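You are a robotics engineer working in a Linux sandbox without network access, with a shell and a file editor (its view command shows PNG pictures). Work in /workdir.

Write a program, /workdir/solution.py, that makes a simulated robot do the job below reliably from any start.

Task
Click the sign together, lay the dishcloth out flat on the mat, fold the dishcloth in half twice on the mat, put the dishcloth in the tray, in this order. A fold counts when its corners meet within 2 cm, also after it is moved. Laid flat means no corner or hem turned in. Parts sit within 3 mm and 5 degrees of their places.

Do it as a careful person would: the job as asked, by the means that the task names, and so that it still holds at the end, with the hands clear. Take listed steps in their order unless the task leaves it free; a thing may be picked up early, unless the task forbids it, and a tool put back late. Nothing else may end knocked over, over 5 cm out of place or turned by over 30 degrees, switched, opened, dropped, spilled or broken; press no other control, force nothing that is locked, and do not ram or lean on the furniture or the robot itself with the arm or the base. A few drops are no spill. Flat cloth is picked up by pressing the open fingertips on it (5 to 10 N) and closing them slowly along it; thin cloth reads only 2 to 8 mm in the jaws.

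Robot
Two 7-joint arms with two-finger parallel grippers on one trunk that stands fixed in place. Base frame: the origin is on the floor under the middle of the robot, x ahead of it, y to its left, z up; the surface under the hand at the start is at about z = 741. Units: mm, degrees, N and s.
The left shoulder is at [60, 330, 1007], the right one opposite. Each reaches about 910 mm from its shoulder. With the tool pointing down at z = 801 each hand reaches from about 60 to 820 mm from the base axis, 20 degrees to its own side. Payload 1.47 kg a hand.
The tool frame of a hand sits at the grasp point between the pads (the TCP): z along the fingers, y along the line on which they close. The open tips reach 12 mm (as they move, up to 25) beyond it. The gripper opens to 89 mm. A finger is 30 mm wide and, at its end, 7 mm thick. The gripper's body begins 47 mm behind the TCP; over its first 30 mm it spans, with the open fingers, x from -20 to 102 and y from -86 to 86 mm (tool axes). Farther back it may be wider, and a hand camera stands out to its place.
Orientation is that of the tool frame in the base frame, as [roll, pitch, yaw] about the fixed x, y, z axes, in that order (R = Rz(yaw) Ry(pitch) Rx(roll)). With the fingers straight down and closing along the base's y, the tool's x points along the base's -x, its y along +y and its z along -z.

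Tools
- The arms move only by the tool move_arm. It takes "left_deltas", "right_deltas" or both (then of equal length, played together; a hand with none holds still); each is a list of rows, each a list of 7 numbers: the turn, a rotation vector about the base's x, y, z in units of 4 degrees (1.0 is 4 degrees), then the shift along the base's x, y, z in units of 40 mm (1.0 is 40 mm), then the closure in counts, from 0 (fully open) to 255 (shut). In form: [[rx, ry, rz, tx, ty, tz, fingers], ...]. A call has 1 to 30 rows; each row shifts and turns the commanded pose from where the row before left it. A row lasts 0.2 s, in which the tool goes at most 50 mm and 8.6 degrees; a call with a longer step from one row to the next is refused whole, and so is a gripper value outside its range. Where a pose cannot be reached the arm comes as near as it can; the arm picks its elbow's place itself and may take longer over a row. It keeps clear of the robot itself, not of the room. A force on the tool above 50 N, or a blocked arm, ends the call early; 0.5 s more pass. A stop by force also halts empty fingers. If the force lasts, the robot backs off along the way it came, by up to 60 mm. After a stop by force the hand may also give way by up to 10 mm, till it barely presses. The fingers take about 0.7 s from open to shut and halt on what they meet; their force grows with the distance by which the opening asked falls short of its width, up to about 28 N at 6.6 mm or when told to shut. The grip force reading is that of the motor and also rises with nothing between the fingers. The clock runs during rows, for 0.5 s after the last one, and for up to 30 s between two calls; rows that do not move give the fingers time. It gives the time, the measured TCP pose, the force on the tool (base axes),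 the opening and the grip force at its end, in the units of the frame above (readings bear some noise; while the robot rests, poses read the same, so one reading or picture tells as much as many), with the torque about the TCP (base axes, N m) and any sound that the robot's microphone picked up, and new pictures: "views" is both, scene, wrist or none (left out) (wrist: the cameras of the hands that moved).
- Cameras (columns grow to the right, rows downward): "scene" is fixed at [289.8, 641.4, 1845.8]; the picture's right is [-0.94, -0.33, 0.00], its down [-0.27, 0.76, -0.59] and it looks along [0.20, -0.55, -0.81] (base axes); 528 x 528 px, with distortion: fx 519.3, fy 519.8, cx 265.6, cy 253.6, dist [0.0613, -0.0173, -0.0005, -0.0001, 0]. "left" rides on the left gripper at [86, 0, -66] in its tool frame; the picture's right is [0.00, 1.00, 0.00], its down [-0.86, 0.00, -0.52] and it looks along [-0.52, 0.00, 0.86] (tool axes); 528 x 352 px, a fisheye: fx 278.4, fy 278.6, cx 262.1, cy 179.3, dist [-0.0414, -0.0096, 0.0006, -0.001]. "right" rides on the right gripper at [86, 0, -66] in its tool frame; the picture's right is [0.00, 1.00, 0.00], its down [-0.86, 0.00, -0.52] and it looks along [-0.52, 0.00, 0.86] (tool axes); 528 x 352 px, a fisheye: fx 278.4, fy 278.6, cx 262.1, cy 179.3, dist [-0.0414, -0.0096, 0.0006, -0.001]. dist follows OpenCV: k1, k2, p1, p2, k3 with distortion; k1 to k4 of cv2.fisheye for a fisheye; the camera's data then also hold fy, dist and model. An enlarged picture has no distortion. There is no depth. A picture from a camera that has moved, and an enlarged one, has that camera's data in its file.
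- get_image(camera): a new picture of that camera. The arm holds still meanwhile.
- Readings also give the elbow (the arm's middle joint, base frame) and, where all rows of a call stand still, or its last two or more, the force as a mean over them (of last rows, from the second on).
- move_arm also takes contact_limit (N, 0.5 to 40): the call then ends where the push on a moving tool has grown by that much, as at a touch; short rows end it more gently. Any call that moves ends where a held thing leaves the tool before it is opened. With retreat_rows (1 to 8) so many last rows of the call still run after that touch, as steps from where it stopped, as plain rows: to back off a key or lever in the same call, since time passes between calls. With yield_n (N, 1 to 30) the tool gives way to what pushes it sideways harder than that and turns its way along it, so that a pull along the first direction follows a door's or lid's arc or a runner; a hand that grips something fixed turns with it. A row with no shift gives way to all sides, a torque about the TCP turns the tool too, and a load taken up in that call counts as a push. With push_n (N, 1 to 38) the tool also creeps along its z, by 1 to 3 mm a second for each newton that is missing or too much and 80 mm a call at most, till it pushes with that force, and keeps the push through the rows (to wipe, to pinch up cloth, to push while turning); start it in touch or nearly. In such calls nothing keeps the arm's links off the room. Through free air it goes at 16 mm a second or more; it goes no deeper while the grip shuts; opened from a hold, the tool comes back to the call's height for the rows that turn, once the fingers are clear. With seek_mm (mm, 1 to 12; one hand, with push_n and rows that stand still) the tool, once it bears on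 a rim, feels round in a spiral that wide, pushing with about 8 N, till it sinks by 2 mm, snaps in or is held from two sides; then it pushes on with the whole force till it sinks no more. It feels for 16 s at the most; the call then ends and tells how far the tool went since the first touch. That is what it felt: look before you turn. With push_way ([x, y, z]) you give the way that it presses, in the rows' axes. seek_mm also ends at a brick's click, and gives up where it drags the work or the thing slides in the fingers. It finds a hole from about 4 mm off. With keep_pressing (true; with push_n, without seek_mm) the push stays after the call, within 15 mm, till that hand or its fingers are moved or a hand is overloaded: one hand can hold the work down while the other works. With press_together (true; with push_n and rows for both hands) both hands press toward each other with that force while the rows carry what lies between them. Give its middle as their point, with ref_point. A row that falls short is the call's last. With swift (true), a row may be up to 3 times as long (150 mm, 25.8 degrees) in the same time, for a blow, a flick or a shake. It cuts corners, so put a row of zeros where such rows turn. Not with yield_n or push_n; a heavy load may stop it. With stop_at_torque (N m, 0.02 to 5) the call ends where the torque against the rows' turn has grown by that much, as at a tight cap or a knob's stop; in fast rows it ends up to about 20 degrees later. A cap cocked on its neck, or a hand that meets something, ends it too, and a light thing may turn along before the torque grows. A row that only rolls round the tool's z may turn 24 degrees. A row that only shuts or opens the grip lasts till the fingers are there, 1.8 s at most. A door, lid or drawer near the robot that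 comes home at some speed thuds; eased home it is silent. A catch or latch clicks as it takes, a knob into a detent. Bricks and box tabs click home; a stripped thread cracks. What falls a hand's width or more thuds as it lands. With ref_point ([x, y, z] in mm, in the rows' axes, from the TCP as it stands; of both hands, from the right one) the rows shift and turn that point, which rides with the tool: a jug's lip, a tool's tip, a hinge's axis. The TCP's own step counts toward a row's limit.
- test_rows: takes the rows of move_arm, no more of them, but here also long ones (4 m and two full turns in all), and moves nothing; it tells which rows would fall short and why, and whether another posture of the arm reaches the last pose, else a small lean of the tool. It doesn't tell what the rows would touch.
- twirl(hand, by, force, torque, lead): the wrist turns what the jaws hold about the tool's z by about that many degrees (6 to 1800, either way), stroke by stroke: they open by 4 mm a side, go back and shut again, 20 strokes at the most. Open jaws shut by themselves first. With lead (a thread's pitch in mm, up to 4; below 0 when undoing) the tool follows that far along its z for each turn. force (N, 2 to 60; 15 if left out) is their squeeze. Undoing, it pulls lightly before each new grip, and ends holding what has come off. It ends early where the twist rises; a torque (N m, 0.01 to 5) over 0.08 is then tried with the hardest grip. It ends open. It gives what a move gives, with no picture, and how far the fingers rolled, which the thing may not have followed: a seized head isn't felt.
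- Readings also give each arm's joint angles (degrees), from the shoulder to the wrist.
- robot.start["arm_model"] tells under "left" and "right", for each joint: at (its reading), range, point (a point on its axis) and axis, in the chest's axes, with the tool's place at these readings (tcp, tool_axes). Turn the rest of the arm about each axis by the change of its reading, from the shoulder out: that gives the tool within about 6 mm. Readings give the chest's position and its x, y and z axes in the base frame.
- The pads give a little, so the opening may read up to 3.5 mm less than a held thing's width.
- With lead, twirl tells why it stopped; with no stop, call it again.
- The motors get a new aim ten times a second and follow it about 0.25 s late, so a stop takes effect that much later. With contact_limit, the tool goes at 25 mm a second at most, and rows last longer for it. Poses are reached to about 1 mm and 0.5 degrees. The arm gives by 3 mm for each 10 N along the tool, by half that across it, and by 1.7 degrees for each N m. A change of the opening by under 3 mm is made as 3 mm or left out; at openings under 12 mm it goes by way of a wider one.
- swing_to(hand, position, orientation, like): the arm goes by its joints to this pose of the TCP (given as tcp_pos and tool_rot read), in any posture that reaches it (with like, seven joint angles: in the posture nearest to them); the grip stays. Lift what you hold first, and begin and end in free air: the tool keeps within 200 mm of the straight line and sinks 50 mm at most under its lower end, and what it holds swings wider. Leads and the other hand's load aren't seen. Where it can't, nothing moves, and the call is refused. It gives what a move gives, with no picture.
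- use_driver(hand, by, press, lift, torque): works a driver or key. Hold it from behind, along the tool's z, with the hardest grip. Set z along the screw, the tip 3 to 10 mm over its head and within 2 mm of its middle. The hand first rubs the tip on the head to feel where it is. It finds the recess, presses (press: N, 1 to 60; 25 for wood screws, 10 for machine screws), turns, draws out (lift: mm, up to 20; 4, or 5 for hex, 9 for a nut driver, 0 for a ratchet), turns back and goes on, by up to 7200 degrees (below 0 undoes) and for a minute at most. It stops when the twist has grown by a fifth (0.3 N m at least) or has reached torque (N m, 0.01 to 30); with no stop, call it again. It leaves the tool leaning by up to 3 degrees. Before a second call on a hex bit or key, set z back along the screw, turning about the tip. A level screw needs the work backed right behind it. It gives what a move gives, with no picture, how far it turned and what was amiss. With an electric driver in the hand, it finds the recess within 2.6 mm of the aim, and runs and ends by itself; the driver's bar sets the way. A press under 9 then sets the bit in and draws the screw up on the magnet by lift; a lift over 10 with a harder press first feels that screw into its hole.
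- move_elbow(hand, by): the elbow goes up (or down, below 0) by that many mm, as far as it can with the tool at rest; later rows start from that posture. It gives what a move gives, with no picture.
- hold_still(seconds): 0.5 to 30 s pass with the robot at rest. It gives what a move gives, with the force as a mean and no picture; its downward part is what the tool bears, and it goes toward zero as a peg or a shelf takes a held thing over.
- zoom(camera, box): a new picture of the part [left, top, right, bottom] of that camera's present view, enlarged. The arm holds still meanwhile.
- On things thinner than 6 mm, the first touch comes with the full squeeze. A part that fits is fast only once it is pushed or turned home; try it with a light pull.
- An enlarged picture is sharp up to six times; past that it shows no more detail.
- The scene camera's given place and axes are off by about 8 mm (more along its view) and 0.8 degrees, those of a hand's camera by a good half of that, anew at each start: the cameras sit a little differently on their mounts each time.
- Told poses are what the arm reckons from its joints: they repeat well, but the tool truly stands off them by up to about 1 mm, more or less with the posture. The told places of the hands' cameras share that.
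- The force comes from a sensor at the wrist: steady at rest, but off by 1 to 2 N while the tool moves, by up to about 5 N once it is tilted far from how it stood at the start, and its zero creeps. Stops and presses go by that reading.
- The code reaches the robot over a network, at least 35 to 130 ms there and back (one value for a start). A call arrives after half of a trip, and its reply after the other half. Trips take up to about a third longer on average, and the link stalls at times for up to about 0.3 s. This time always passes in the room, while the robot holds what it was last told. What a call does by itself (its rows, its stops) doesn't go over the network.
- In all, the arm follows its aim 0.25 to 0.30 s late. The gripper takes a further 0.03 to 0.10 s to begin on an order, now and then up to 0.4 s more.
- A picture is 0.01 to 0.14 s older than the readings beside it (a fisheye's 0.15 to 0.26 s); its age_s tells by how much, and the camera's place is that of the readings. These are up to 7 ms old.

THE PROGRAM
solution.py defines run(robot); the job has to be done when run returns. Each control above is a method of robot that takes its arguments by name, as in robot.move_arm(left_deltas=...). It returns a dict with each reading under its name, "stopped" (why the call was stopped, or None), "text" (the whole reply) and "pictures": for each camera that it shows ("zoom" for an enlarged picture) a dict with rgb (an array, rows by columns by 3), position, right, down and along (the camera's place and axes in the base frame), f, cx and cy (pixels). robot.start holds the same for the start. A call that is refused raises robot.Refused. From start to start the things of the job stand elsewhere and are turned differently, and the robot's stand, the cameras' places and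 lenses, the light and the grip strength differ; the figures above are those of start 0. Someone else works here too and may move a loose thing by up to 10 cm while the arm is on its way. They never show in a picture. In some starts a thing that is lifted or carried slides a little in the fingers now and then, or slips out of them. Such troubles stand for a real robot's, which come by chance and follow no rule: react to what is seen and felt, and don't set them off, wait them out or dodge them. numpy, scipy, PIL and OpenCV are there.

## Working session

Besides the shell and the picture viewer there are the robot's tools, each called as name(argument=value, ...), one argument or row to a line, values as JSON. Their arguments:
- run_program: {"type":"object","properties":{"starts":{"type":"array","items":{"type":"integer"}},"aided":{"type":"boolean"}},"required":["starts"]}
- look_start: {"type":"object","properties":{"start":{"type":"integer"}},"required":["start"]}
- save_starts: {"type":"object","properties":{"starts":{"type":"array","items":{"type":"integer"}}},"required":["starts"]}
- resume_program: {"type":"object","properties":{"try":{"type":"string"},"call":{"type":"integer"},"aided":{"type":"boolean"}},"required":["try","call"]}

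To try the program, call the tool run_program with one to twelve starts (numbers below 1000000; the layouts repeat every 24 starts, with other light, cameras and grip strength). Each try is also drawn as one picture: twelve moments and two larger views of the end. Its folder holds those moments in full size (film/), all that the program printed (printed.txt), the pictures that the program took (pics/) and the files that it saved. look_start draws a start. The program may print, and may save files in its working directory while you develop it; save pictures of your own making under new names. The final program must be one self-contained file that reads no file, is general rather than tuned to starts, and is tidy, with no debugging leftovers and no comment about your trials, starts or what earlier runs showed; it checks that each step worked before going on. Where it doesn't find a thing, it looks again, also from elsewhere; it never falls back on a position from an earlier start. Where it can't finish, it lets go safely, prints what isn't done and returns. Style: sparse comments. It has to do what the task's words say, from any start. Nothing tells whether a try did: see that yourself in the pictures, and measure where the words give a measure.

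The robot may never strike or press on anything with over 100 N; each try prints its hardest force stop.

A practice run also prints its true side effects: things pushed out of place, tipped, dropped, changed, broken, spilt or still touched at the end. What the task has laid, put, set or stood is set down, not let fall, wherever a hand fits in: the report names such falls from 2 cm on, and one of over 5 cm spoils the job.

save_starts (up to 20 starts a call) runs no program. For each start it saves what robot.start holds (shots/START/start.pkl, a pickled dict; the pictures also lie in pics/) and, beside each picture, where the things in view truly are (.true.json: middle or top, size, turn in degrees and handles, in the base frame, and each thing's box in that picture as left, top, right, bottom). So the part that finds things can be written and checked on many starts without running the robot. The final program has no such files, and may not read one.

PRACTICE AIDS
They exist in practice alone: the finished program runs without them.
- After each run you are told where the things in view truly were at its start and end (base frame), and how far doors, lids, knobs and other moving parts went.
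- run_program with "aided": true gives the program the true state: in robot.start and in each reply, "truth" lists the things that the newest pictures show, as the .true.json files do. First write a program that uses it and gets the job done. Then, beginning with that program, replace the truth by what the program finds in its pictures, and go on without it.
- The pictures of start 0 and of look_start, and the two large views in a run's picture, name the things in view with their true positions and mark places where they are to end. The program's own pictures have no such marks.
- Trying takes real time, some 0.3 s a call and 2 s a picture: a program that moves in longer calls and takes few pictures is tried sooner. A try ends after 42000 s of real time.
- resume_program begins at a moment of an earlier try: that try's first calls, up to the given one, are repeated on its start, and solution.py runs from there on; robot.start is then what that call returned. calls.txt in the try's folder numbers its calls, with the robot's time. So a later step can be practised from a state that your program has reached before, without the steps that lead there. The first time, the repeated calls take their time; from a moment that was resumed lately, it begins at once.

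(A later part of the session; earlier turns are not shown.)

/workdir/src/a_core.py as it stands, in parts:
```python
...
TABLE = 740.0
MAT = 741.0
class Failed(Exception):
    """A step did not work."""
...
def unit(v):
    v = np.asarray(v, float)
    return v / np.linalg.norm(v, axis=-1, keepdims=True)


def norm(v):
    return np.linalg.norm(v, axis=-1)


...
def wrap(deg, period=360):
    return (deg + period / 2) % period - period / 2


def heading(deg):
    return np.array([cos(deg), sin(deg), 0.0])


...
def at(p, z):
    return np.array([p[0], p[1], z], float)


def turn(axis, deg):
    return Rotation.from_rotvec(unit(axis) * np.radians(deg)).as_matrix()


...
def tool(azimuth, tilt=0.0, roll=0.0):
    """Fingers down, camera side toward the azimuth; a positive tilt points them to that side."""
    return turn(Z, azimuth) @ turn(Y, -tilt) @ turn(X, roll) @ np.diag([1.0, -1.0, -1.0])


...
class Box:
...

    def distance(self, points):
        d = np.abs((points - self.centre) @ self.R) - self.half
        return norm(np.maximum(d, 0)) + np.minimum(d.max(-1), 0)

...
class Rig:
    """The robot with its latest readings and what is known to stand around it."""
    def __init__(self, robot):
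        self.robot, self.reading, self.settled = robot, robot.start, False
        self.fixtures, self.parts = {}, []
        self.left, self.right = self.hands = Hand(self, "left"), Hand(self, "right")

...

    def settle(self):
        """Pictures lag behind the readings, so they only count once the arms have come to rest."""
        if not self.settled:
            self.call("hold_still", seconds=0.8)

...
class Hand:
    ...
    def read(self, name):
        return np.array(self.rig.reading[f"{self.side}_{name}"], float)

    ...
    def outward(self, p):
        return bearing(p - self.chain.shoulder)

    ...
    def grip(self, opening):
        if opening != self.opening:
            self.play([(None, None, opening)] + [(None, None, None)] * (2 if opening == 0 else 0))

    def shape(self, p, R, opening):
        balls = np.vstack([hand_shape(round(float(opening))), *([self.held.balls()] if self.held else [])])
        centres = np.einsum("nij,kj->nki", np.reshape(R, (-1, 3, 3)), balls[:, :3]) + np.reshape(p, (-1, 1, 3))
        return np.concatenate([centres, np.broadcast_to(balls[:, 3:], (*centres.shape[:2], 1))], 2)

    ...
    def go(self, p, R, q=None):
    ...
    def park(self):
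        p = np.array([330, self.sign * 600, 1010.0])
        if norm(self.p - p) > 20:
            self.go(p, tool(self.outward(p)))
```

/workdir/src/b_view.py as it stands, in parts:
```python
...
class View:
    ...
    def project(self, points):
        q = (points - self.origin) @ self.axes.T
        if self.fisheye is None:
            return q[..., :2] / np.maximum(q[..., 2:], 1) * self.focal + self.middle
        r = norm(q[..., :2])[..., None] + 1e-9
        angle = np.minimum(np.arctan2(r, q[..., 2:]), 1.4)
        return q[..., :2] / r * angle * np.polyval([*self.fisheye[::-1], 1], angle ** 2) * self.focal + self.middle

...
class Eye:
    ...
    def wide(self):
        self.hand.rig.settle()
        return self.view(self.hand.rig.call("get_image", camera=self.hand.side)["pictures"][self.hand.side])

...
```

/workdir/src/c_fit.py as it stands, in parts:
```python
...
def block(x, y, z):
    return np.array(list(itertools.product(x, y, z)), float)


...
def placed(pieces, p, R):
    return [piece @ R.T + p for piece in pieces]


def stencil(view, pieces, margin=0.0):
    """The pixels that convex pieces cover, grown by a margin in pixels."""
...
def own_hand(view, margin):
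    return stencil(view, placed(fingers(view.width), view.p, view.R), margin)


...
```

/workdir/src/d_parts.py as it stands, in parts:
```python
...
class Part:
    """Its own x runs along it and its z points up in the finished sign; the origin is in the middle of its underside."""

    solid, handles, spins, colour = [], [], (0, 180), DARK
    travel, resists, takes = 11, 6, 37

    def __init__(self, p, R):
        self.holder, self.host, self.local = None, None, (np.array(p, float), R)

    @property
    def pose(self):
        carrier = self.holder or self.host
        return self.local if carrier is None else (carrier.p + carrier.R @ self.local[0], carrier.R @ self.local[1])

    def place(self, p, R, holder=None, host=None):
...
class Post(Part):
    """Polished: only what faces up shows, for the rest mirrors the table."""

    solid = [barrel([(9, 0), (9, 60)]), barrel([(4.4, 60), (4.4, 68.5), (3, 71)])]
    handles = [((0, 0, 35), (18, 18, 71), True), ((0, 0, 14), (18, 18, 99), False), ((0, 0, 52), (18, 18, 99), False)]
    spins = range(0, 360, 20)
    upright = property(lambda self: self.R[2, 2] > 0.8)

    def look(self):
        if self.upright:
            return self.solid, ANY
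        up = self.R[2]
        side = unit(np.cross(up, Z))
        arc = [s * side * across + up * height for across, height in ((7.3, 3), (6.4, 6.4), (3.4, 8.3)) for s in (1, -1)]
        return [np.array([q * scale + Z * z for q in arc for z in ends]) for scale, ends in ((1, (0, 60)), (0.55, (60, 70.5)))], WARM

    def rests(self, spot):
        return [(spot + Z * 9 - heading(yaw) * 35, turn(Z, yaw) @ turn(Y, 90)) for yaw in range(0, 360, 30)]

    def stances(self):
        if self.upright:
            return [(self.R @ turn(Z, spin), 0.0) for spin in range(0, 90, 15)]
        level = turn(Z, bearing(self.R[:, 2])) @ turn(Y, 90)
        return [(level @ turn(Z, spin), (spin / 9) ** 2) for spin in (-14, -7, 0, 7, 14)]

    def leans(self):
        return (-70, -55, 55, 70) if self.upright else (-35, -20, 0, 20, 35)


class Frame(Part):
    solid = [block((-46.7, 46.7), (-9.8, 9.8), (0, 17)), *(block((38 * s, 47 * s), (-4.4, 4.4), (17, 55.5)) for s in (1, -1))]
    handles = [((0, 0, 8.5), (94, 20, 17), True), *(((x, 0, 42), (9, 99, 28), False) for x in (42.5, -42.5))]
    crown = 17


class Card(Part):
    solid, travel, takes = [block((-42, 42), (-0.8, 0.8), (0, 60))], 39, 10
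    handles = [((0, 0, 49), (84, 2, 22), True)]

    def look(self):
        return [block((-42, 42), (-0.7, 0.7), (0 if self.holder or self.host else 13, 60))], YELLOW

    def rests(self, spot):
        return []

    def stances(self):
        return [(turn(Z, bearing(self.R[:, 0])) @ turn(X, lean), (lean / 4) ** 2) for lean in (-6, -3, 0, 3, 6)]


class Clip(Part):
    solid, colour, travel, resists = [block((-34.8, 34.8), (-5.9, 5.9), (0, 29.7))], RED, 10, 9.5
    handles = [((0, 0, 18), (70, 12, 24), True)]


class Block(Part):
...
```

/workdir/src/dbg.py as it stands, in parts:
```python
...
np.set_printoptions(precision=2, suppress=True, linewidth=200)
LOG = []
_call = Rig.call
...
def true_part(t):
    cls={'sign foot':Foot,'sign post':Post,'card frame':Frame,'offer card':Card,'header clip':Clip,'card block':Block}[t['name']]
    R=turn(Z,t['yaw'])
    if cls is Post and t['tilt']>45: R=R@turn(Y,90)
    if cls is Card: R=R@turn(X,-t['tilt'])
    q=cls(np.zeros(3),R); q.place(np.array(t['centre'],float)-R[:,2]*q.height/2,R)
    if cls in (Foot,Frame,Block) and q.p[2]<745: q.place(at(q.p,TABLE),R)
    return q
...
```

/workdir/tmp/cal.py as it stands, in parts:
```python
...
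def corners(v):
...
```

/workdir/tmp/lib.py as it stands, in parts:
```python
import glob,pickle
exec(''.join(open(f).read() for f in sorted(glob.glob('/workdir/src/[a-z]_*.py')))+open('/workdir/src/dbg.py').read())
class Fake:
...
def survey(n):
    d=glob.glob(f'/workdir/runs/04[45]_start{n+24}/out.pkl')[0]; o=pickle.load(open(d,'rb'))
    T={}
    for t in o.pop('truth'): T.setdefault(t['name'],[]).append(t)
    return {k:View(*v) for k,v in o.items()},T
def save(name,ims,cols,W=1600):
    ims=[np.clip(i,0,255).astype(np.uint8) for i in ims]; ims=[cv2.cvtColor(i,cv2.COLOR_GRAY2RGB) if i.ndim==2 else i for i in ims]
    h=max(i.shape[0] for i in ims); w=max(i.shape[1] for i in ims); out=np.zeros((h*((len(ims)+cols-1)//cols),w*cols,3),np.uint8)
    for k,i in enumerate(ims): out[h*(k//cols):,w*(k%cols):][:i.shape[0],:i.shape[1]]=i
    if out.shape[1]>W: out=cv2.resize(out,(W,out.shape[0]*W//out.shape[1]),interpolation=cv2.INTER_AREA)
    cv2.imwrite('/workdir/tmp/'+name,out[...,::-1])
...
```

View /workdir/tmp/a.png

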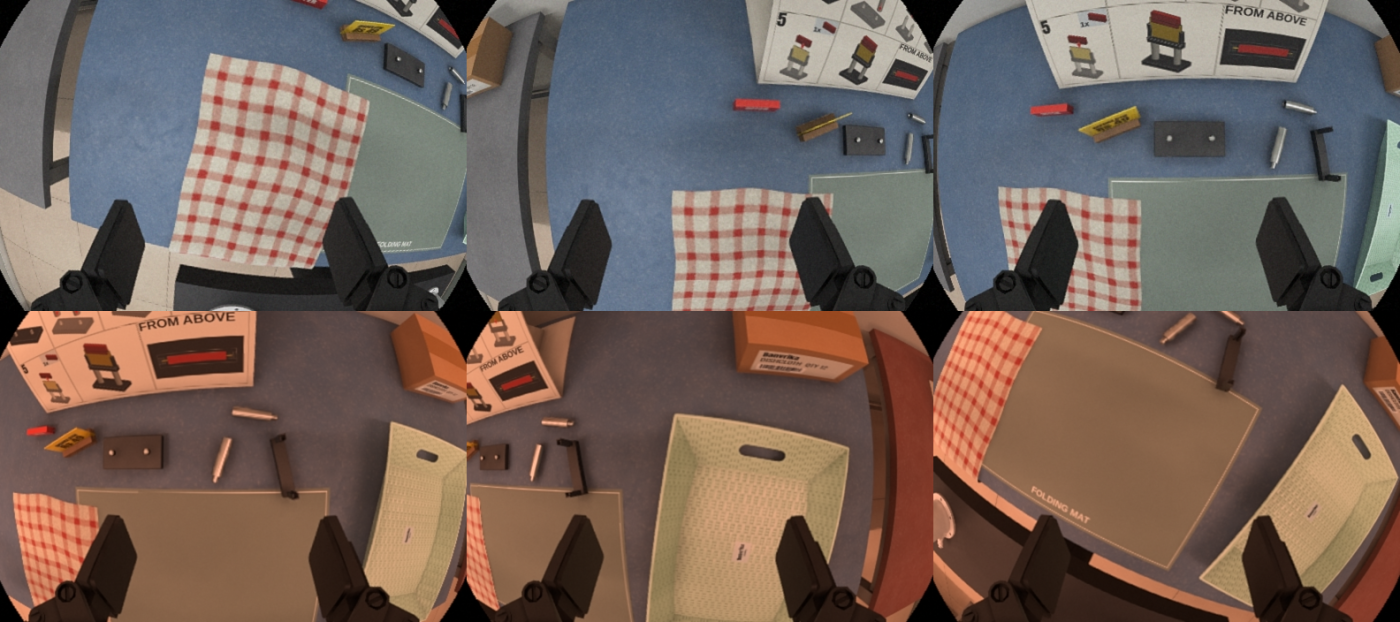

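```bash
cd /workdir && cat > src/e_chart.py <<'E'


# ---------------------------------------------------------------- finding things

# Ranges of log R/G, log B/G and log G, each less the table's own.
SHADES = {
    "table": ((-0.09, 0.06), (-0.10, 0.20), (-1.2, 0.5)),
    "mat": ((0.04, 0.135), (-0.32, -0.19), (-0.3, 0.55)),
    "tray": ((-0.12, 0.055), (-0.45, -0.17), (0.2, 2)),
    "paper": ((0.11, 0.25), (-0.30, -0.12), (0.05, 2)),
    "black": ((0.08, 0.26), (-0.25, -0.09), (-1.5, -0.1)),
    "steel": ((0.09, 0.24), (-0.225, -0.08), (0.0, 2)),
    "red": ((0.62, 3), (-0.45, 0.05), (-1.5, 0.3)),
    "yellow": ((0.1, 0.55), (-3, -0.58), (-1, 2)),
    "brown": ((0.27, 0.62), (-0.95, -0.37), (-0.9, 0.6)),
    "cloth": ((0.145, 3), (-0.37, -0.19), (-1.3, 2)),
}
CELL = 2.0
GRID = np.stack(np.meshgrid(np.arange(130, 1030, CELL), np.arange(-720, 800, CELL), indexing="ij"), -1)
OUTLOOKS = {"left": ((430, 400), (640, 420), (640, 140)), "right": ((640, -60), (640, -350), (440, -130))}


def shades(view):
    """The picture's colours less those of the table, which is the bluest large thing in it."""
    r, g, b = np.log(cv2.GaussianBlur(view.rgb, (0, 0), 0.9) + 4).transpose(2, 0, 1)
    colours = np.stack([r - g, b - g, g], -1)
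    lit = colours[g > np.percentile(g, 90) - 1.3]
    blueness = lit[:, 1] - lit[:, 0]
    mode = np.percentile(blueness, 96)
    for _ in range(3):
        mode = np.median(blueness[np.abs(blueness - mode) < 0.08])
    return colours - np.median(lit[np.abs(blueness - mode) < 0.08], 0)


def grown(mask, mm):
    """The mask grown by so many millimetres, or shrunk if below zero."""
    if mm < 0:
        return ~grown(~mask, -mm)
    return cv2.distanceTransform(np.uint8(~mask), cv2.DIST_L2, 5) <= mm / CELL


def largest(mask):
    _, labels, stats, _ = cv2.connectedComponentsWithStats(np.uint8(mask))
    return labels == 1 + stats[1:, 4].argmax() if len(stats) > 1 else mask


def footprint(pieces, half):
    mask = np.zeros((2 * half + 1, 2 * half + 1), np.uint8)
    for piece in pieces:
        cv2.fillConvexPoly(mask, cv2.convexHull(np.int32((piece[:, 1::-1] / CELL + half) * 16)), 1, shift=4)
    return mask > 0


def share(layer, mask):
    """The mean of a layer under a mask, for each place of the mask."""
    return cv2.filter2D(layer, -1, np.float32(mask) / mask.sum(), borderType=cv2.BORDER_CONSTANT)


class Chart:
    """The table seen from above, put together from wide pictures."""

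    def __init__(self, views):
        self.views, self.slices = views, {}
        self.colours = [shades(view) for view in views]
        self.free = [~own_hand(view, 4) & (colours[..., 2] > -1.7) for view, colours in zip(views, self.colours)]

    def cover(self, pieces, margin=5):
        """Leaves out whatever these pieces account for."""
        self.free = [free & ~stencil(view, pieces, margin) for view, free in zip(self.views, self.free)]

    def layer(self, shade, z):
        """For each cell at this height, how far the pictures show this shade there; steep views count most."""
        if z not in self.slices:
            points = np.dstack([GRID, np.full(GRID.shape[:2], z)]).astype(np.float32)
            self.slices[z] = [(np.float32(view.project(points)), np.float32(unit(view.origin - points)[..., 2] ** 6))
                              for view in self.views]
        low, high = np.transpose(SHADES[shade])
        shown, seen = 0, 0.02
        for (pixels, weight), colours, free in zip(self.slices[z], self.colours, self.free):
            match = ((colours > low) & (colours < high)).all(-1) & free
            both = cv2.remap(np.float32(np.dstack([match, free])), pixels, None, cv2.INTER_LINEAR)
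            shown, seen = shown + both[..., 0] * weight, seen + both[..., 1] * weight
        return shown / seen

    def best(self, score, yaws):
        """The best value, place and yaw of a map that is made for each yaw."""
        found = []
        for yaw in yaws:
            values = score(turn(Z, yaw))
            cell = np.unravel_index(values.argmax(), values.shape)
            found.append((values[cell], at(GRID[cell], TABLE), yaw))
        return max(found, key=lambda way: way[0])

    def slab(self, evidence, pieces, yaws):
        half = int(max(norm(piece[:, :2]).max() for piece in pieces) / CELL) + 2

        def score(R):
            return share(evidence, footprint(placed(pieces, 0, R), half))

        return self.best(score, self.best(score, yaws)[2] + np.arange(-2, 2.1, 0.5))

    def spot(self, kind, R, allowed):
        """Score and pose of the likeliest part of this kind that lies in orientation R, at any yaw."""
        pieces = placed(kind.solid, -R[:, 2] * kind(Z, R).height / 2, R)
        floor, top = np.min([piece[:, 2].min() for piece in pieces]), np.max([piece[:, 2].max() for piece in pieces])
        cuts = [(self.layer(kind.shade, round(TABLE + (top - floor) * level)),
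                 [piece for piece in pieces if piece[:, 2].min() <= floor + (top - floor) * level <= piece[:, 2].max()])
                for level in kind.levels]

        def score(spin):
            masks = [footprint(placed([piece * kind.core for piece in cut], 0, spin), 44) for _, cut in cuts]
            around = grown(masks[0], 19) & ~grown(masks[0], 9)
            inside = np.mean([share(layer, mask) for (layer, _), mask in zip(cuts, masks)], 0)
            return (inside - 0.8 * share(cuts[0][0], around)) * allowed

        period = 180 if R[2, 2] > 0.8 or kind is not Frame else 360
        value, p, yaw = self.best(score, range(0, period, 10))
        R = turn(Z, yaw) @ R
        return value, (p - Z * floor - R[:, 2] * kind(Z, R).height / 2, R)
E
python3 - <<'E'
s=open('/workdir/src/d_parts.py').read()
s=s.replace("    travel, resists, takes = 11, 6, 37\n","    travel, resists, takes = 11, 6, 37\n    shade, levels, core, lies = \"black\", (0.6,), 1, [np.eye(3)]\n")
s=s.replace("    spins = range(0, 360, 20)\n","    spins, shade, levels, core, lies = range(0, 360, 20), \"steel\", (0.8,), (0.85, 0.65, 1), [turn(Y, 90), np.eye(3)]\n")
s=s.replace("    crown = 17\n","    crown, levels, lies = 17, (0.28, 0.6), [np.eye(3), turn(X, 90)]\n")
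s=s.replace("    handles = [((0, 0, 49), (84, 2, 22), True)]\n","    handles = [((0, 0, 49), (84, 2, 22), True)]\n    shade, levels = \"yellow\", (0.6, 0.85, 0.99)\n")
s=s.replace("    handles = [((0, 0, 18), (70, 12, 24), True)]\n","    handles = [((0, 0, 18), (70, 12, 24), True)]\n    shade, levels, lies = \"red\", (0.5, 0.9), [np.eye(3), turn(X, 90)]\n")
open('/workdir/src/d_parts.py','w').write(s)
E
cat > tmp/tdet.py <<'E'
exec(open('/workdir/tmp/lib.py').read())
import sys
for n in eval(sys.argv[1]):
    t0=time.time(); V,T=survey(n); c=Chart([v for k,v in V.items() if k[1]=='survey']); out=[]
    table=c.layer('table',741); mat=c.layer('mat',741)
    top=grown(grown(table>.5,-8),8); cells=GRID[top]; lo,hi=np.percentile(cells,[.05,99.95],axis=0)
    on=((GRID>lo)&(GRID<hi)).all(-1)
    s,p,yaw=c.slab(mat-table,[block((-165,165),(-230,230),(0,))],range(-12,13,4)); M=np.array(T['mat'][0]['top']); out.append('tab %s mat %.2f %s %.1f'%(np.r_[lo-M[:2],hi-M[:2]].round(),s,(p-M)[:2].round(),yaw))
    s,p,yaw=c.slab(c.layer('tray',803)-c.layer('table',803)-c.layer('mat',803),[block((-203,203),(-137,137),(0,))],range(-90,90,5)); t=T['show tray'][0]; out.append('tray %.2f %s %.1f'%(s,(p-t['top'])[:2].round(),wrap(yaw-t['yaw']-90,180)))
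    paper=c.layer('paper',741)
    def sc(R): return share(paper,footprint(placed([block((0,24),(-210,210),(0,))],0,R),130))+share(table,footprint(placed([block((-20,0),(-210,210),(0,))],0,R),130))+.5*share(table,footprint(placed([block((0,24),(s*212,s*240),(0,)) for s in (1,-1)],0,R),130))
    s,p,yaw=c.best(sc,range(-30,31,2)); t=T['leaflet'][0]; out.append('leaf %.2f %s %.1f'%(s,(p+heading(yaw)*96-t['centre'])[:2].round(),wrap(yaw-t['yaw']-90,180)))
    print(n,' | '.join(out),'%.1fs'%(time.time()-t0))
E
python3 tmp/tdet.py "range(24)"
```

```text
0 tab [-202. -618.  536.  700.] mat 0.89 [-2.  0.] 0.0 | tray 0.74 [ 3. -5.] -0.5 | leaf 2.08 [-3.  3.] 0.0 2.8s
1 tab [-200. -692.  532.  700.] mat 0.88 [0. 4.] 0.0 | tray 0.71 [1. 3.] -1.0 | leaf 2.12 [-0.  2.] 0.0 2.8s
2 tab [-202. -620.  532.  700.] mat 0.85 [-4.  2.] 0.0 | tray 0.89 [0. 1.] 0.5 | leaf 2.15 [-3.  4.] 0.0 2.7s
3 tab [-196. -568.  542.  702.] mat 0.92 [-2.  6.] 0.0 | tray 0.76 [0. 5.] -0.5 | leaf 2.14 [-3.  3.] 0.0 2.5s
4 tab [-192. -568.  538.  700.] mat 0.89 [0. 6.] 0.0 | tray 0.58 [-2. 13.] 0.0 | leaf 2.15 [-1.  1.] 0.0 2.5s
5 tab [-196. -670.  544.  704.] mat 0.87 [0. 4.] 0.0 | tray 0.60 [-4.  9.] 0.5 | leaf 2.05 [-3.  1.] 0.0 2.6s
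6 tab [-200. -690.  544.  700.] mat 0.82 [-6.  4.] 0.0 | tray 0.71 [-3.  6.] 0.5 | leaf 1.98 [ 1. -1.] -2.0 2.7s
7 tab [-204. -670.  538.  704.] mat 0.88 [0. 2.] 0.0 | tray 0.71 [5. 4.] -1.0 | leaf 2.13 [-2.  4.] 0.0 2.8s
8 tab [-196. -690.  538.  700.] mat 0.80 [ 0. 10.] 0.5 | tray 0.78 [2. 9.] -1.0 | leaf 2.14 [-3.  5.] 0.0 2.7s
9 tab [-200. -430.  534.  696.] mat 0.94 [-4. -2.] 0.0 | tray 0.75 [-2. -4.] -1.0 | leaf 2.09 [-3. -4.] 0.0 2.7s
10 tab [-198. -670.  536.  696.] mat 0.93 [0. 6.] 0.0 | tray 0.84 [0. 2.] 0.0 | leaf 2.07 [3. 1.] 2.0 2.7s
11 tab [-208. -692.  536.  706.] mat 0.94 [-10.   4.] 0.0 | tray 0.83 [-5.  3.] 1.0 | leaf 2.14 [-5.  4.] 0.0 2.7s
12 tab [-200. -670.  540.  702.] mat 0.87 [-4.  0.] 0.0 | tray 0.73 [-3.  1.] 0.5 | leaf 2.00 [-1. -2.] -1.0 2.9s
13 tab [-200. -670.  534.  700.] mat 0.85 [4. 4.] 1.0 | tray 0.68 [1. 9.] 0.0 | leaf 2.07 [-6.  3.] 1.0 2.9s
14 tab [-190. -670.  488.  694.] mat 0.86 [4. 0.] 0.0 | tray 0.82 [1. 3.] 0.0 | leaf 2.15 [-1. -2.] 1.0 2.9s
15 tab [-198. -692.  532.  700.] mat 0.89 [-4. -2.] 0.0 | tray 0.68 [-8.  0.] -0.5 | leaf 2.05 [-8. -1.] -1.0 2.7s
16 tab [-200. -618.  538.  706.] mat 0.93 [0. 2.] 0.0 | tray 0.86 [ 3. -2.] 0.5 | leaf 2.10 [3. 4.] 0.0 2.7s
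17 tab [-194. -694.  540.  702.] mat 0.84 [0. 6.] 0.0 | tray 0.75 [3. 5.] -0.5 | leaf 2.13 [2. 2.] 0.0 2.7s
18 tab [-204. -692.  530.  696.] mat 0.92 [-4.  2.] 0.0 | tray 0.75 [-3.  2.] 1.0 | leaf 1.98 [-1.  2.] -1.0 2.6s
19 tab [-198. -692.  536.  698.] mat 0.94 [2. 6.] -1.0 | tray 0.86 [1. 5.] -0.5 | leaf 2.17 [5. 4.] 0.0 2.6s
20 tab [-196. -670.  544.  698.] mat 0.94 [0. 6.] 0.0 | tray 0.74 [2. 2.] 0.0 | leaf 2.12 [2. 3.] 0.0 2.6s
21 tab [-196. -670.  538.  695.] mat 0.92 [-2.  2.] 0.0 | tray 0.78 [-4.  3.] -0.5 | leaf 2.14 [-3. -2.] 0.0 2.6s
22 tab [-194. -706.  552.  696.] mat 0.87 [2. 2.] 0.0 | tray 0.82 [ 4. -3.] 0.0 | leaf 2.15 [1. 0.] 0.0 2.5s
23 tab [-200. -670.  534.  696.] mat 0.84 [-2.  4.] 0.0 | tray 0.76 [-1.  2.] 0.0 | leaf 2.03 [0. 5.] 0.0 2.5s
```

```bash
cd /workdir && cat >> src/e_chart.py <<'E'


def look_over(rig, outlooks=OUTLOOKS, height=390):
    views = []
    for hand in rig.hands:
        if outlooks.get(hand.side):
            hand.other.park()
            hand.grip(89)
        for place in outlooks.get(hand.side, ()):
            R = tool(0 if place[0] > 560 else hand.outward(place), 31)
            hand.go(hand.eye.pose(at(place, TABLE), R, height), R)
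            views.append(hand.eye.wide())
    return Chart(views)


def find_furniture(rig, chart):
    """Places the table's edges, the mat, the leaflet and the carton."""
    table, paper = chart.layer("table", 741), chart.layer("paper", 741)
    low, high = np.percentile(GRID[grown(grown(table > 0.5, -8), 8)], (0.05, 99.95), axis=0)
    rig.edge, rig.top = low[0], ((GRID > low) & (GRID < high)).all(-1)
    sure, p, yaw = chart.slab(chart.layer("mat", 741) - table, (330, 460), range(-16, 17, 4))
    rig.mat = at(p, MAT), yaw

    def foot_line(R):
        bands = ([block((0, 24), (-210, 210), (0,))], [block((-20, 0), (-210, 210), (0,))],
                 [block((0, 24), (212 * s, 240 * s), (0,)) for s in (1, -1)])
        return sum(share(layer, footprint(placed(band, 0, R), 130)) for layer, band in zip((paper, table, table / 2), bands))

    upright, p, yaw = chart.best(foot_line, range(-40, 41, 2))
    if sure < 0.5 or upright < 1.5:
        raise Failed("the mat and the leaflet are not in sight")
    R = turn(Z, yaw)
    rig.fixtures = {"leaflet": [Box(p + R @ (96 + 46 * s, 0, 133), R @ turn(Y, -19 * s), (12, 424, 284)) for s in (1, -1)]}
    brown = largest(grown(grown(chart.layer("brown", 810) > 0.5, -25), 25))
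    if brown.any():
        middle, size, yaw = cv2.minAreaRect(np.float32(GRID[brown]))
        rig.fixtures["carton"] = [Box(at(middle, TABLE + 58), turn(Z, yaw), (*size, 116))]


def find_tray(rig, chart):
    evidence = chart.layer("tray", 803) - chart.layer("table", 803) - chart.layer("mat", 803)
    sure, p, yaw = chart.slab(evidence, (406, 274), range(-90, 90, 4))
    if sure < 0.35:
        raise Failed("the tray is not in sight")
    rig.fixtures["tray"] = [Box(p + Z * 32, turn(Z, yaw), (412, 280, 64))]


def find_parts(rig, chart, doubted=()):
    """Adds the parts that are not accounted for, leaving out places where nothing was found close by."""
    for box in itertools.chain(*rig.fixtures.values()):
        chart.cover([box.corners()])
    for part in rig.parts:
        chart.cover(part.pieces())
    for kind, count in ((Foot, 1), (Card, 1), (Clip, 1), (Frame, 1), (Post, 2)):
        allowed = rig.top.copy()
        for part in doubted:
            allowed &= (norm(GRID - part.centre[:2]) > 25) | (type(part) is not kind)
        for _ in range(count - len(rig.all(kind))):
            ways = [chart.spot(kind, R, allowed) for R in kind.lies]
            print('   ', kind.__name__, [(round(float(w[0]), 2), kind(*w[1]).centre.round()) for w in ways]) if VERBOSE else 0
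            sure, pose = max(ways, key=lambda way: way[0])
            if sure > 0.25:
                rig.parts.append(kind(*pose))
                chart.cover(rig.parts[-1].pieces(), 6)
E
python3 - <<'E'
s=open('/workdir/src/e_chart.py').read()
old=s[s.index("    def slab("):s.index("    def spot(")]
new='''    def slab(self, evidence, size, yaws):
        piece = block((-size[0] / 2, size[0] / 2), (-size[1] / 2, size[1] / 2), (0,))

        def score(R):
            return share(evidence, footprint([piece @ R.T], int(norm(piece[0]) / CELL) + 2))

        return self.best(score, self.best(score, yaws)[2] + np.arange(-2, 2.1, 0.5))

'''
s=s.replace(old,new)
open('/workdir/src/e_chart.py','w').write(s)
s=open('/workdir/src/a_core.py').read()
s=s.replace('''    def distance(self, points):''','''    def corners(self):
        return block(*np.outer(self.half, (-1, 1))) @ self.R.T + self.centre

    def distance(self, points):''')
s=s.replace('''        self.fixtures, self.parts = {}, []
''','''        self.fixtures, self.parts = {"unseen": [Box((950, 0, TABLE + 130), np.eye(3), (460, 1400, 260))]}, []
        self.mat = self.edge = self.top = None
''')
s=s.replace('''    def settle(self):''','''    def all(self, kind):
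        return [part for part in self.parts if type(part) is kind]

    def settle(self):''')
open('/workdir/src/a_core.py','w').write(s)
s=open('/workdir/src/dbg.py').read()
s=s.replace("LOG = []","LOG = []; VERBOSE=False")
open('/workdir/src/dbg.py','w').write(s)
E
cat > tmp/tdet.py <<'E'
exec(open('/workdir/tmp/lib.py').read())
import sys
VERBOSE=len(sys.argv)>2
NAMES={'foot':'sign foot','post':'sign post','frame':'card frame','card':'offer card','clip':'header clip'}
_spot=Chart.spot; SC=[]
def spot(s,kind,R,al): r=_spot(s,kind,R,al); SC.append((kind,r)); return r
Chart.spot=spot
for n in eval(sys.argv[1]):
    t0=time.time(); V,T=survey(n); c=Chart([v for k,v in V.items() if k[1]=='survey']); out=[]; rig=Rig(Fake(0)); SC.clear()
    find_furniture(rig,c); find_tray(rig,c); find_parts(rig,c)
    for q in rig.parts:
        ts=[true_part(t) for t in T.get(NAMES[q.name],[])]
        sc=[r[0] for k,r in SC if k is type(q) and norm(k(*r[1]).centre-q.centre)<.01][0]
        if not ts: out.append('%s %.2f ??'%(q.name,sc)); continue
        t=min(ts,key=lambda t:norm(t.centre-q.centre)); ax=2 if q.name=='post' else 0
        d=norm(t.centre-q.centre); a=np.degrees(np.arccos(min(1,abs(t.R[:,ax]@q.R[:,ax]))))
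        out.append('%s %.2f %.0f/%.0f%s'%(q.name,sc,d,a,' !!' if d>12 or a>15 or (ax==0 and q.R[2,2]<.9) else ''))
    print(n,' | '.join(out),'missing',6-len(rig.parts),'carton' in rig.fixtures,'%.1fs'%(time.time()-t0))
E
python3 tmp/tdet.py "range(24)"
```

```text
0 foot 0.75 320/70 !! | card 0.86 8/3 | clip 0.88 2/2 | frame 0.75 320/74 !! | post 0.83 723/18 !! | post 0.85 661/18 !! missing 0 True 12.8s
1 foot 0.79 211/70 !! | card 0.83 10/6 | clip 0.86 2/4 | frame 0.75 213/65 !! | post 0.90 411/90 !! | post 0.89 390/90 !! missing 0 True 12.3s
2 foot 0.80 215/50 !! | card 0.80 8/2 | clip 0.84 4/2 | frame 0.74 225/48 !! | post 0.85 8/2 | post 0.76 362/90 !! missing 0 True 12.0s
3 foot 0.77 264/70 !! | card 0.92 9/2 | clip 0.93 4/0 | frame 0.76 276/66 !! | post 0.91 14/4 !! | post 0.87 5/5 missing 0 True 11.6s
4 foot 0.71 167/70 !! | card 0.85 9/2 | clip 0.88 4/4 | frame 0.75 170/72 !! | post 0.85 12/3 | post 0.78 408/90 !! missing 0 True 11.6s
5 foot 0.83 107/90 !! | card 0.82 9/3 | clip 0.82 2/5 | frame 0.75 107/88 !! | post 0.69 6/5 | post 0.67 10/4 missing 0 True 11.2s
6 foot 0.73 603/60 !! | card 0.81 10/2 | clip 0.78 4/2 | frame 0.73 339/79 !! | post 0.77 8/2 | post 0.68 28/90 !! missing 0 True 11.4s
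7 foot 0.74 653/30 !! | card 0.78 8/0 | clip 0.81 3/3 | frame 0.65 309/85 !! | post 0.82 513/90 !! | post 0.76 11/2 missing 0 True 11.4s
8 foot 0.72 221/20 !! | card 0.87 8/2 | clip 0.83 1/4 | frame 0.74 232/24 !! | post 0.87 9/0 | post 0.68 364/90 !! missing 0 True 11.7s
9 foot 0.76 307/70 !! | card 0.64 9/2 | clip 0.83 3/4 | frame 0.75 300/64 !! | post 0.88 5/4 | post 0.81 8/2 missing 0 True 12.5s
10 foot 0.75 290/10 !! | card 0.84 9/0 | clip 0.84 3/3 | frame 0.69 294/11 !! | post 0.85 713/70 !! | post 0.90 651/90 !! missing 0 True 12.3s
11 foot 0.71 196/10 !! | card 0.84 9/1 | clip 0.85 7/0 | frame 0.76 207/14 !! | post 0.87 15/1 !! | post 0.84 9/3 missing 0 True 12.7s
12 foot 0.76 230/70 !! | card 0.72 11/2 | clip 0.57 10/2 | frame 0.68 228/74 !! | post 0.78 1/3 | post 0.73 7/0 missing 0 True 12.0s
13 foot 0.73 266/40 !! | card 0.81 8/6 | clip 0.30 238/77 !! | frame 0.75 272/38 !! | post 0.88 2/0 | post 0.83 13/1 !! missing 0 True 11.4s
14 foot 0.76 312/50 !! | card 0.76 9/1 | clip 0.88 5/1 | frame 0.77 312/51 !! | post 0.84 5/4 | post 0.82 543/90 !! missing 0 True 11.7s
15 foot 0.67 280/20 !! | card 0.75 9/7 | clip 0.86 2/2 | frame 0.76 278/13 !! | post 0.78 6/1 | post 0.64 420/31 !! missing 0 True 11.7s
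16 foot 0.79 269/20 !! | card 0.80 12/7 !! | clip 0.53 18/9 !! | frame 0.77 278/19 !! | post 0.84 39/90 !! | post 0.83 13/1 !! missing 0 True 11.7s
17 foot 0.74 243/80 !! | card 0.87 10/0 | clip 0.90 4/0 | frame 0.75 246/78 !! | post 0.78 5/2 | post 0.77 14/2 !! missing 0 True 11.9s
18 foot 0.79 121/20 !! | card 0.74 9/2 | clip 0.88 3/5 | frame 0.72 130/22 !! | post 0.91 403/90 !! | post 0.90 352/90 !! missing 0 True 11.6s
19 foot 0.79 601/60 !! | card 0.87 13/3 !! | clip 0.85 11/3 | frame 0.78 5/5 | post 0.88 8/4 | post 0.83 603/90 !! missing 0 True 11.8s
20 foot 0.73 231/80 !! | card 0.72 11/4 | clip 0.87 6/1 | frame 0.71 237/84 !! | post 0.86 6/3 | post 0.71 342/90 !! missing 0 True 12.0s
21 foot 0.78 350/0 !! | card 0.81 8/4 | clip 0.87 6/2 | frame 0.74 346/2 !! | post 0.83 2/87 !! | post 0.80 11/2 missing 0 True 12.0s
22 foot 0.79 305/80 !! | card 0.90 9/2 | clip 0.88 3/3 | frame 0.75 305/80 !! | post 0.88 14/3 !! | post 0.83 19/1 !! missing 0 True 12.1s
23 foot 0.75 318/80 !! | card 0.70 9/1 | clip 0.79 2/1 | frame 0.75 326/82 !! | post 0.74 4/1 | post 0.74 7/2 missing 0 True 12.3s
```

```bash
cd /workdir && sed -i 's/shade, levels, core, lies = "black", (0.6,), 1/shade, levels, core, lies = "black", (0.4,), 1/' src/d_parts.py && cat >> tmp/tdet.py <<'E'
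    if VERBOSE: IMS=globals().get('IMS',[]); IMS.append((np.dstack([c.layer('steel',754),c.layer('steel',797),c.layer('table',741)*.5+.2*rig.top])*255)[::-1,::-1]); print([t['centre'] for t in T['sign post']])
if VERBOSE: save('a.png',IMS,2,1520)
E
rm -f tmp/a.png; python3 tmp/tdet.py "(0,1,16,21)" v | grep -v "Foot\|Card\|Clip\|Frame"
```

```text
    Post [(0.83, array([290., 504., 749.])), (0.81, array([314., 506., 776.]))]
    Post [(0.85, array([290., 430., 749.])), (0.8, array([312., 446., 776.]))]
0 foot 0.87 1/0 | card 0.87 8/3 | clip 0.88 2/2 | frame 0.73 2/4 | post 0.83 723/18 !! | post 0.85 661/18 !! missing 0 True 13.2s
[[685.0, -209.0, 749.0], [670.0, -111.0, 749.0]]
    Post [(0.83, array([ 292., -144.,  749.])), (0.9, array([362., 474., 776.]))]
    Post [(0.83, array([ 292., -144.,  749.])), (0.89, array([366., 444., 776.]))]
1 foot 0.86 2/0 | card 0.83 10/6 | clip 0.86 2/4 | frame 0.69 1/5 | post 0.90 411/90 !! | post 0.89 390/90 !! missing 0 True 11.9s
[[685.0, 221.0, 750.0], [765.0, 160.0, 749.0]]
    Post [(0.83, array([ 780., -280.,  749.])), (0.74, array([ 312., -128.,  776.]))]
    Post [(0.76, array([ 704., -176.,  749.])), (0.74, array([ 312., -128.,  776.]))]
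16 foot 0.90 6/0 | card 0.80 11/7 | clip 0.53 18/9 !! | frame 0.75 6/1 | post 0.83 13/1 !! | post 0.76 9/5 missing 0 True 11.8s
[[696.0, -180.0, 749.0], [771.0, -290.0, 749.0]]
    Post [(0.83, array([ 624., -138.,  749.])), (0.77, array([ 640., -296.,  776.]))]
    Post [(0.8, array([ 620., -272.,  749.])), (0.77, array([ 640., -296.,  776.]))]
21 foot 0.85 1/0 | card 0.82 8/4 | clip 0.87 6/2 | frame 0.54 12/8 !! | post 0.83 2/87 !! | post 0.80 11/2 missing 0 True 12.0s
[[626.0, -139.0, 749.0], [629.0, -279.0, 749.0]]
```

View /workdir/tmp/a.png

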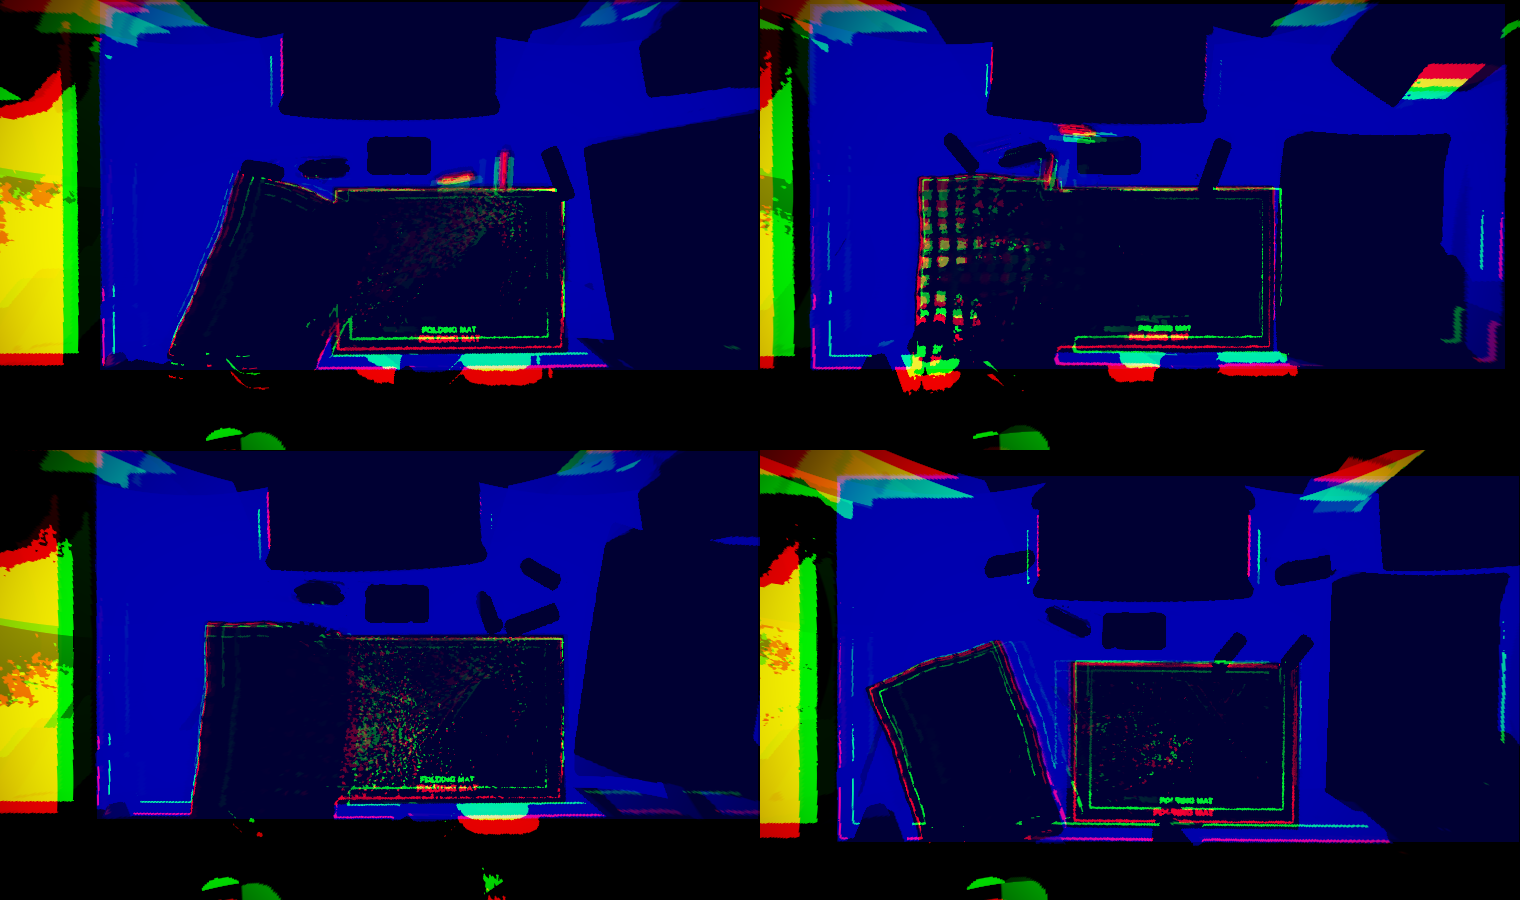

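```bash
cd /workdir && python3 - <<'E'
s=open('/workdir/src/e_chart.py').read()
old=s[s.index("    def spot("):s.index("def look_over")]
new='''    def spot(self, kind, R, allowed):
        """Score and pose of the likeliest part of this kind that lies in orientation R, at any yaw."""
        model = kind(Z * 0, R)
        pieces = placed(model.solid, -model.centre, R)
        floor, top = np.vstack(pieces)[:, 2].min(), np.vstack(pieces)[:, 2].max()
        cuts = [(self.layer(kind.shade, round(TABLE + kind.raised + (top - floor) * level)),
                 [piece * kind.core for piece in pieces if piece[:, 2].min() <= floor + (top - floor) * level <= piece[:, 2].max()])
                for level in kind.levels]
        bare = self.layer("table", 741) + self.layer("mat", 741)

        def score(spin):
            masks = [footprint(placed(cut, 0, spin), 44) for _, cut in cuts]
            around = grown(masks[0], 20) & ~grown(masks[0], 10)
            inside = np.mean([share(layer, mask) for (layer, _), mask in zip(cuts, masks)], 0)
            apart = 0.3 + 0.7 * share(bare, around) if kind is Post else 1
            return (inside * apart - 0.7 * share(cuts[0][0], around)) * allowed

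        value, p, yaw = self.best(score, range(0, 360 if kind is Frame else 180, 10))
        return value, (p + Z * (kind.raised - floor) - turn(Z, yaw) @ model.centre, turn(Z, yaw) @ R)


'''
s=s.replace(old,new)
s=s.replace("((GRID > low) & (GRID < high)).all(-1)","((GRID > low + 30) & (GRID < high - 30)).all(-1)")
s=s.replace("            sure, pose = max(ways, key=lambda way: way[0])\n            if sure > 0.25:","            sure, pose = ways[0] if ways[0][0] > 0.42 else max(ways, key=lambda way: way[0])\n            if sure > 0.35:")
open('/workdir/src/e_chart.py','w').write(s)
s=open('/workdir/src/d_parts.py').read()
s=s.replace('shade, levels, core, lies = "black", (0.4,), 1, [np.eye(3)]','shade, levels, core, lies, raised = "black", (0.4,), 1, [np.eye(3)], 0')
s=s.replace('shade, levels = "yellow", (0.6, 0.85, 0.99)','shade, levels, raised = "yellow", (0.3, 0.6, 0.9), 8')
open('/workdir/src/d_parts.py','w').write(s)
E
(python3 tmp/tdet.py "range(12)" > tmp/o1.txt & python3 tmp/tdet.py "range(12,24)" > tmp/o2.txt; wait; cat tmp/o1.txt tmp/o2.txt)
cat > tmp/t.py <<'E'
exec(open('/workdir/tmp/lib.py').read())
ims=[]
for n in (1,2,8,12,13,15,16,23):
    V,T=survey(n); P=np.array(T['header clip'][0]['centre']) if n>10 and 'header clip' in T else np.array(T['mat'][0]['top'])+(170,300,0)
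    for k in (('left','survey',1),('left','survey',2)):
        v=V[k]; u=v.project(P).astype(int); u=np.clip(u,60,v.size-60); im=cv2.resize(v.rgb[u[1]-60:u[1]+60,u[0]-60:u[0]+60],None,fx=3,fy=3,interpolation=cv2.INTER_CUBIC); im=np.clip(im,0,255).astype(np.uint8); cv2.putText(im,str(n),(5,30),0,1,(255,0,255),2); ims.append(im)
save('a.png',ims,4,1440)
E
rm -f tmp/a.png; python3 tmp/t.py
```

```text
0 foot 0.87 1/0 | card 0.90 3/3 | clip 0.89 2/2 | frame 0.73 2/4 | post 0.67 1/2 | post 0.64 17/4 !! missing 0 True 16.2s
1 foot 0.86 2/0 | card 0.82 1/6 | clip 0.86 2/4 | frame 0.69 1/5 | post 0.53 383/3 !! | post 0.45 10/3 missing 0 True 15.7s
2 foot 0.84 4/0 | card 0.84 4/2 | clip 0.86 4/2 | frame 0.54 4/8 | post 0.80 8/2 | post 0.52 342/22 !! missing 0 True 16.0s
3 foot 0.80 6/0 | card 0.93 4/2 | clip 0.93 4/0 | frame 0.67 6/6 | post 0.87 14/4 !! | post 0.81 5/5 missing 0 True 15.9s
4 foot 0.83 2/0 | card 0.88 2/2 | clip 0.88 4/4 | frame 0.63 7/2 | post 0.81 12/3 | post 0.67 8/5 missing 0 True 16.3s
5 foot 0.86 2/0 | card 0.83 4/3 | clip 0.83 2/5 | frame 0.57 1/2 | post 0.67 6/5 | post 0.66 10/4 missing 0 True 15.8s
6 foot 0.85 5/0 | card 0.85 7/2 | clip 0.79 4/2 | frame 0.73 915/41 !! | post 0.73 8/2 | post 0.59 402/78 !! missing 0 True 15.3s
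7 foot 0.68 1/0 | card 0.80 1/0 | clip 0.82 3/3 | frame 0.50 10/5 | post 0.74 11/2 | post 0.69 6/5 missing 0 True 15.0s
8 foot 0.85 4/0 | card 0.90 1/2 | clip 0.84 1/4 | frame 0.60 3/4 | post 0.79 9/0 | post 0.54 381/63 !! missing 0 True 15.2s
9 foot 0.86 2/0 | card 0.69 4/2 | clip 0.83 3/4 | frame 0.77 4/4 | post 0.82 5/4 | post 0.77 8/2 missing 0 True 15.2s
10 foot 0.81 3/0 | card 0.85 4/0 | clip 0.84 3/3 | frame 0.62 15/1 !! | post 0.63 333/70 !! | post 0.60 6/0 missing 0 True 15.1s
11 foot 0.86 7/0 | card 0.83 5/1 | clip 0.86 7/0 | frame 0.64 15/4 !! | post 0.84 15/1 !! | post 0.79 9/3 missing 0 True 15.4s
12 foot 0.82 3/10 | card 0.76 8/2 | clip 0.58 10/2 | frame 0.59 7/4 | post 0.75 1/3 | post 0.68 7/0 missing 0 True 16.2s
13 foot 0.84 2/0 | card 0.80 2/6 | frame 0.50 167/22 !! | post 0.79 13/1 !! | post 0.84 2/0 missing 1 True 15.5s
14 foot 0.85 3/0 | card 0.79 6/1 | clip 0.88 5/1 | frame 0.58 8/1 | post 0.80 5/4 | post 0.50 315/36 !! missing 0 True 15.9s
15 foot 0.86 4/0 | card 0.76 3/3 | clip 0.86 2/2 | frame 0.51 12/3 !! | post 0.74 4/1 | post 0.50 3/6 missing 0 True 15.8s
16 foot 0.90 6/0 | card 0.85 9/3 | clip 0.53 18/9 !! | frame 0.75 6/1 | post 0.75 13/1 !! | post 0.67 9/5 missing 0 True 16.2s
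17 foot 0.87 3/0 | card 0.87 7/0 | clip 0.91 4/0 | frame 0.75 6/2 | post 0.74 14/2 !! | post 0.72 5/2 missing 0 True 15.8s
18 foot 0.80 4/0 | card 0.71 3/2 | clip 0.88 3/5 | frame 0.61 17/2 !! | post 0.69 13/1 !! | post 0.48 6/87 !! missing 0 True 15.3s
19 foot 0.86 8/0 | card 0.88 10/3 | clip 0.86 11/3 | frame 0.78 5/5 | post 0.84 9/6 | post 0.61 5/5 missing 0 True 15.1s
20 foot 0.83 4/0 | card 0.75 7/4 | clip 0.87 6/1 | frame 0.60 12/4 | post 0.81 6/3 | post 0.52 358/23 !! missing 0 True 14.8s
21 foot 0.85 1/0 | card 0.84 1/4 | clip 0.87 6/2 | frame 0.54 12/8 !! | post 0.79 2/87 !! | post 0.76 11/2 missing 0 True 15.4s
22 foot 0.86 5/0 | card 0.87 3/2 | clip 0.88 3/3 | frame 0.56 15/0 !! | post 0.83 14/3 !! | post 0.77 19/1 !! missing 0 True 15.5s
23 foot 0.84 5/0 | card 0.74 7/1 | clip 0.80 2/1 | frame 0.55 10/2 | post 0.70 4/1 | post 0.48 356/79 !! missing 0 True 15.5s
```

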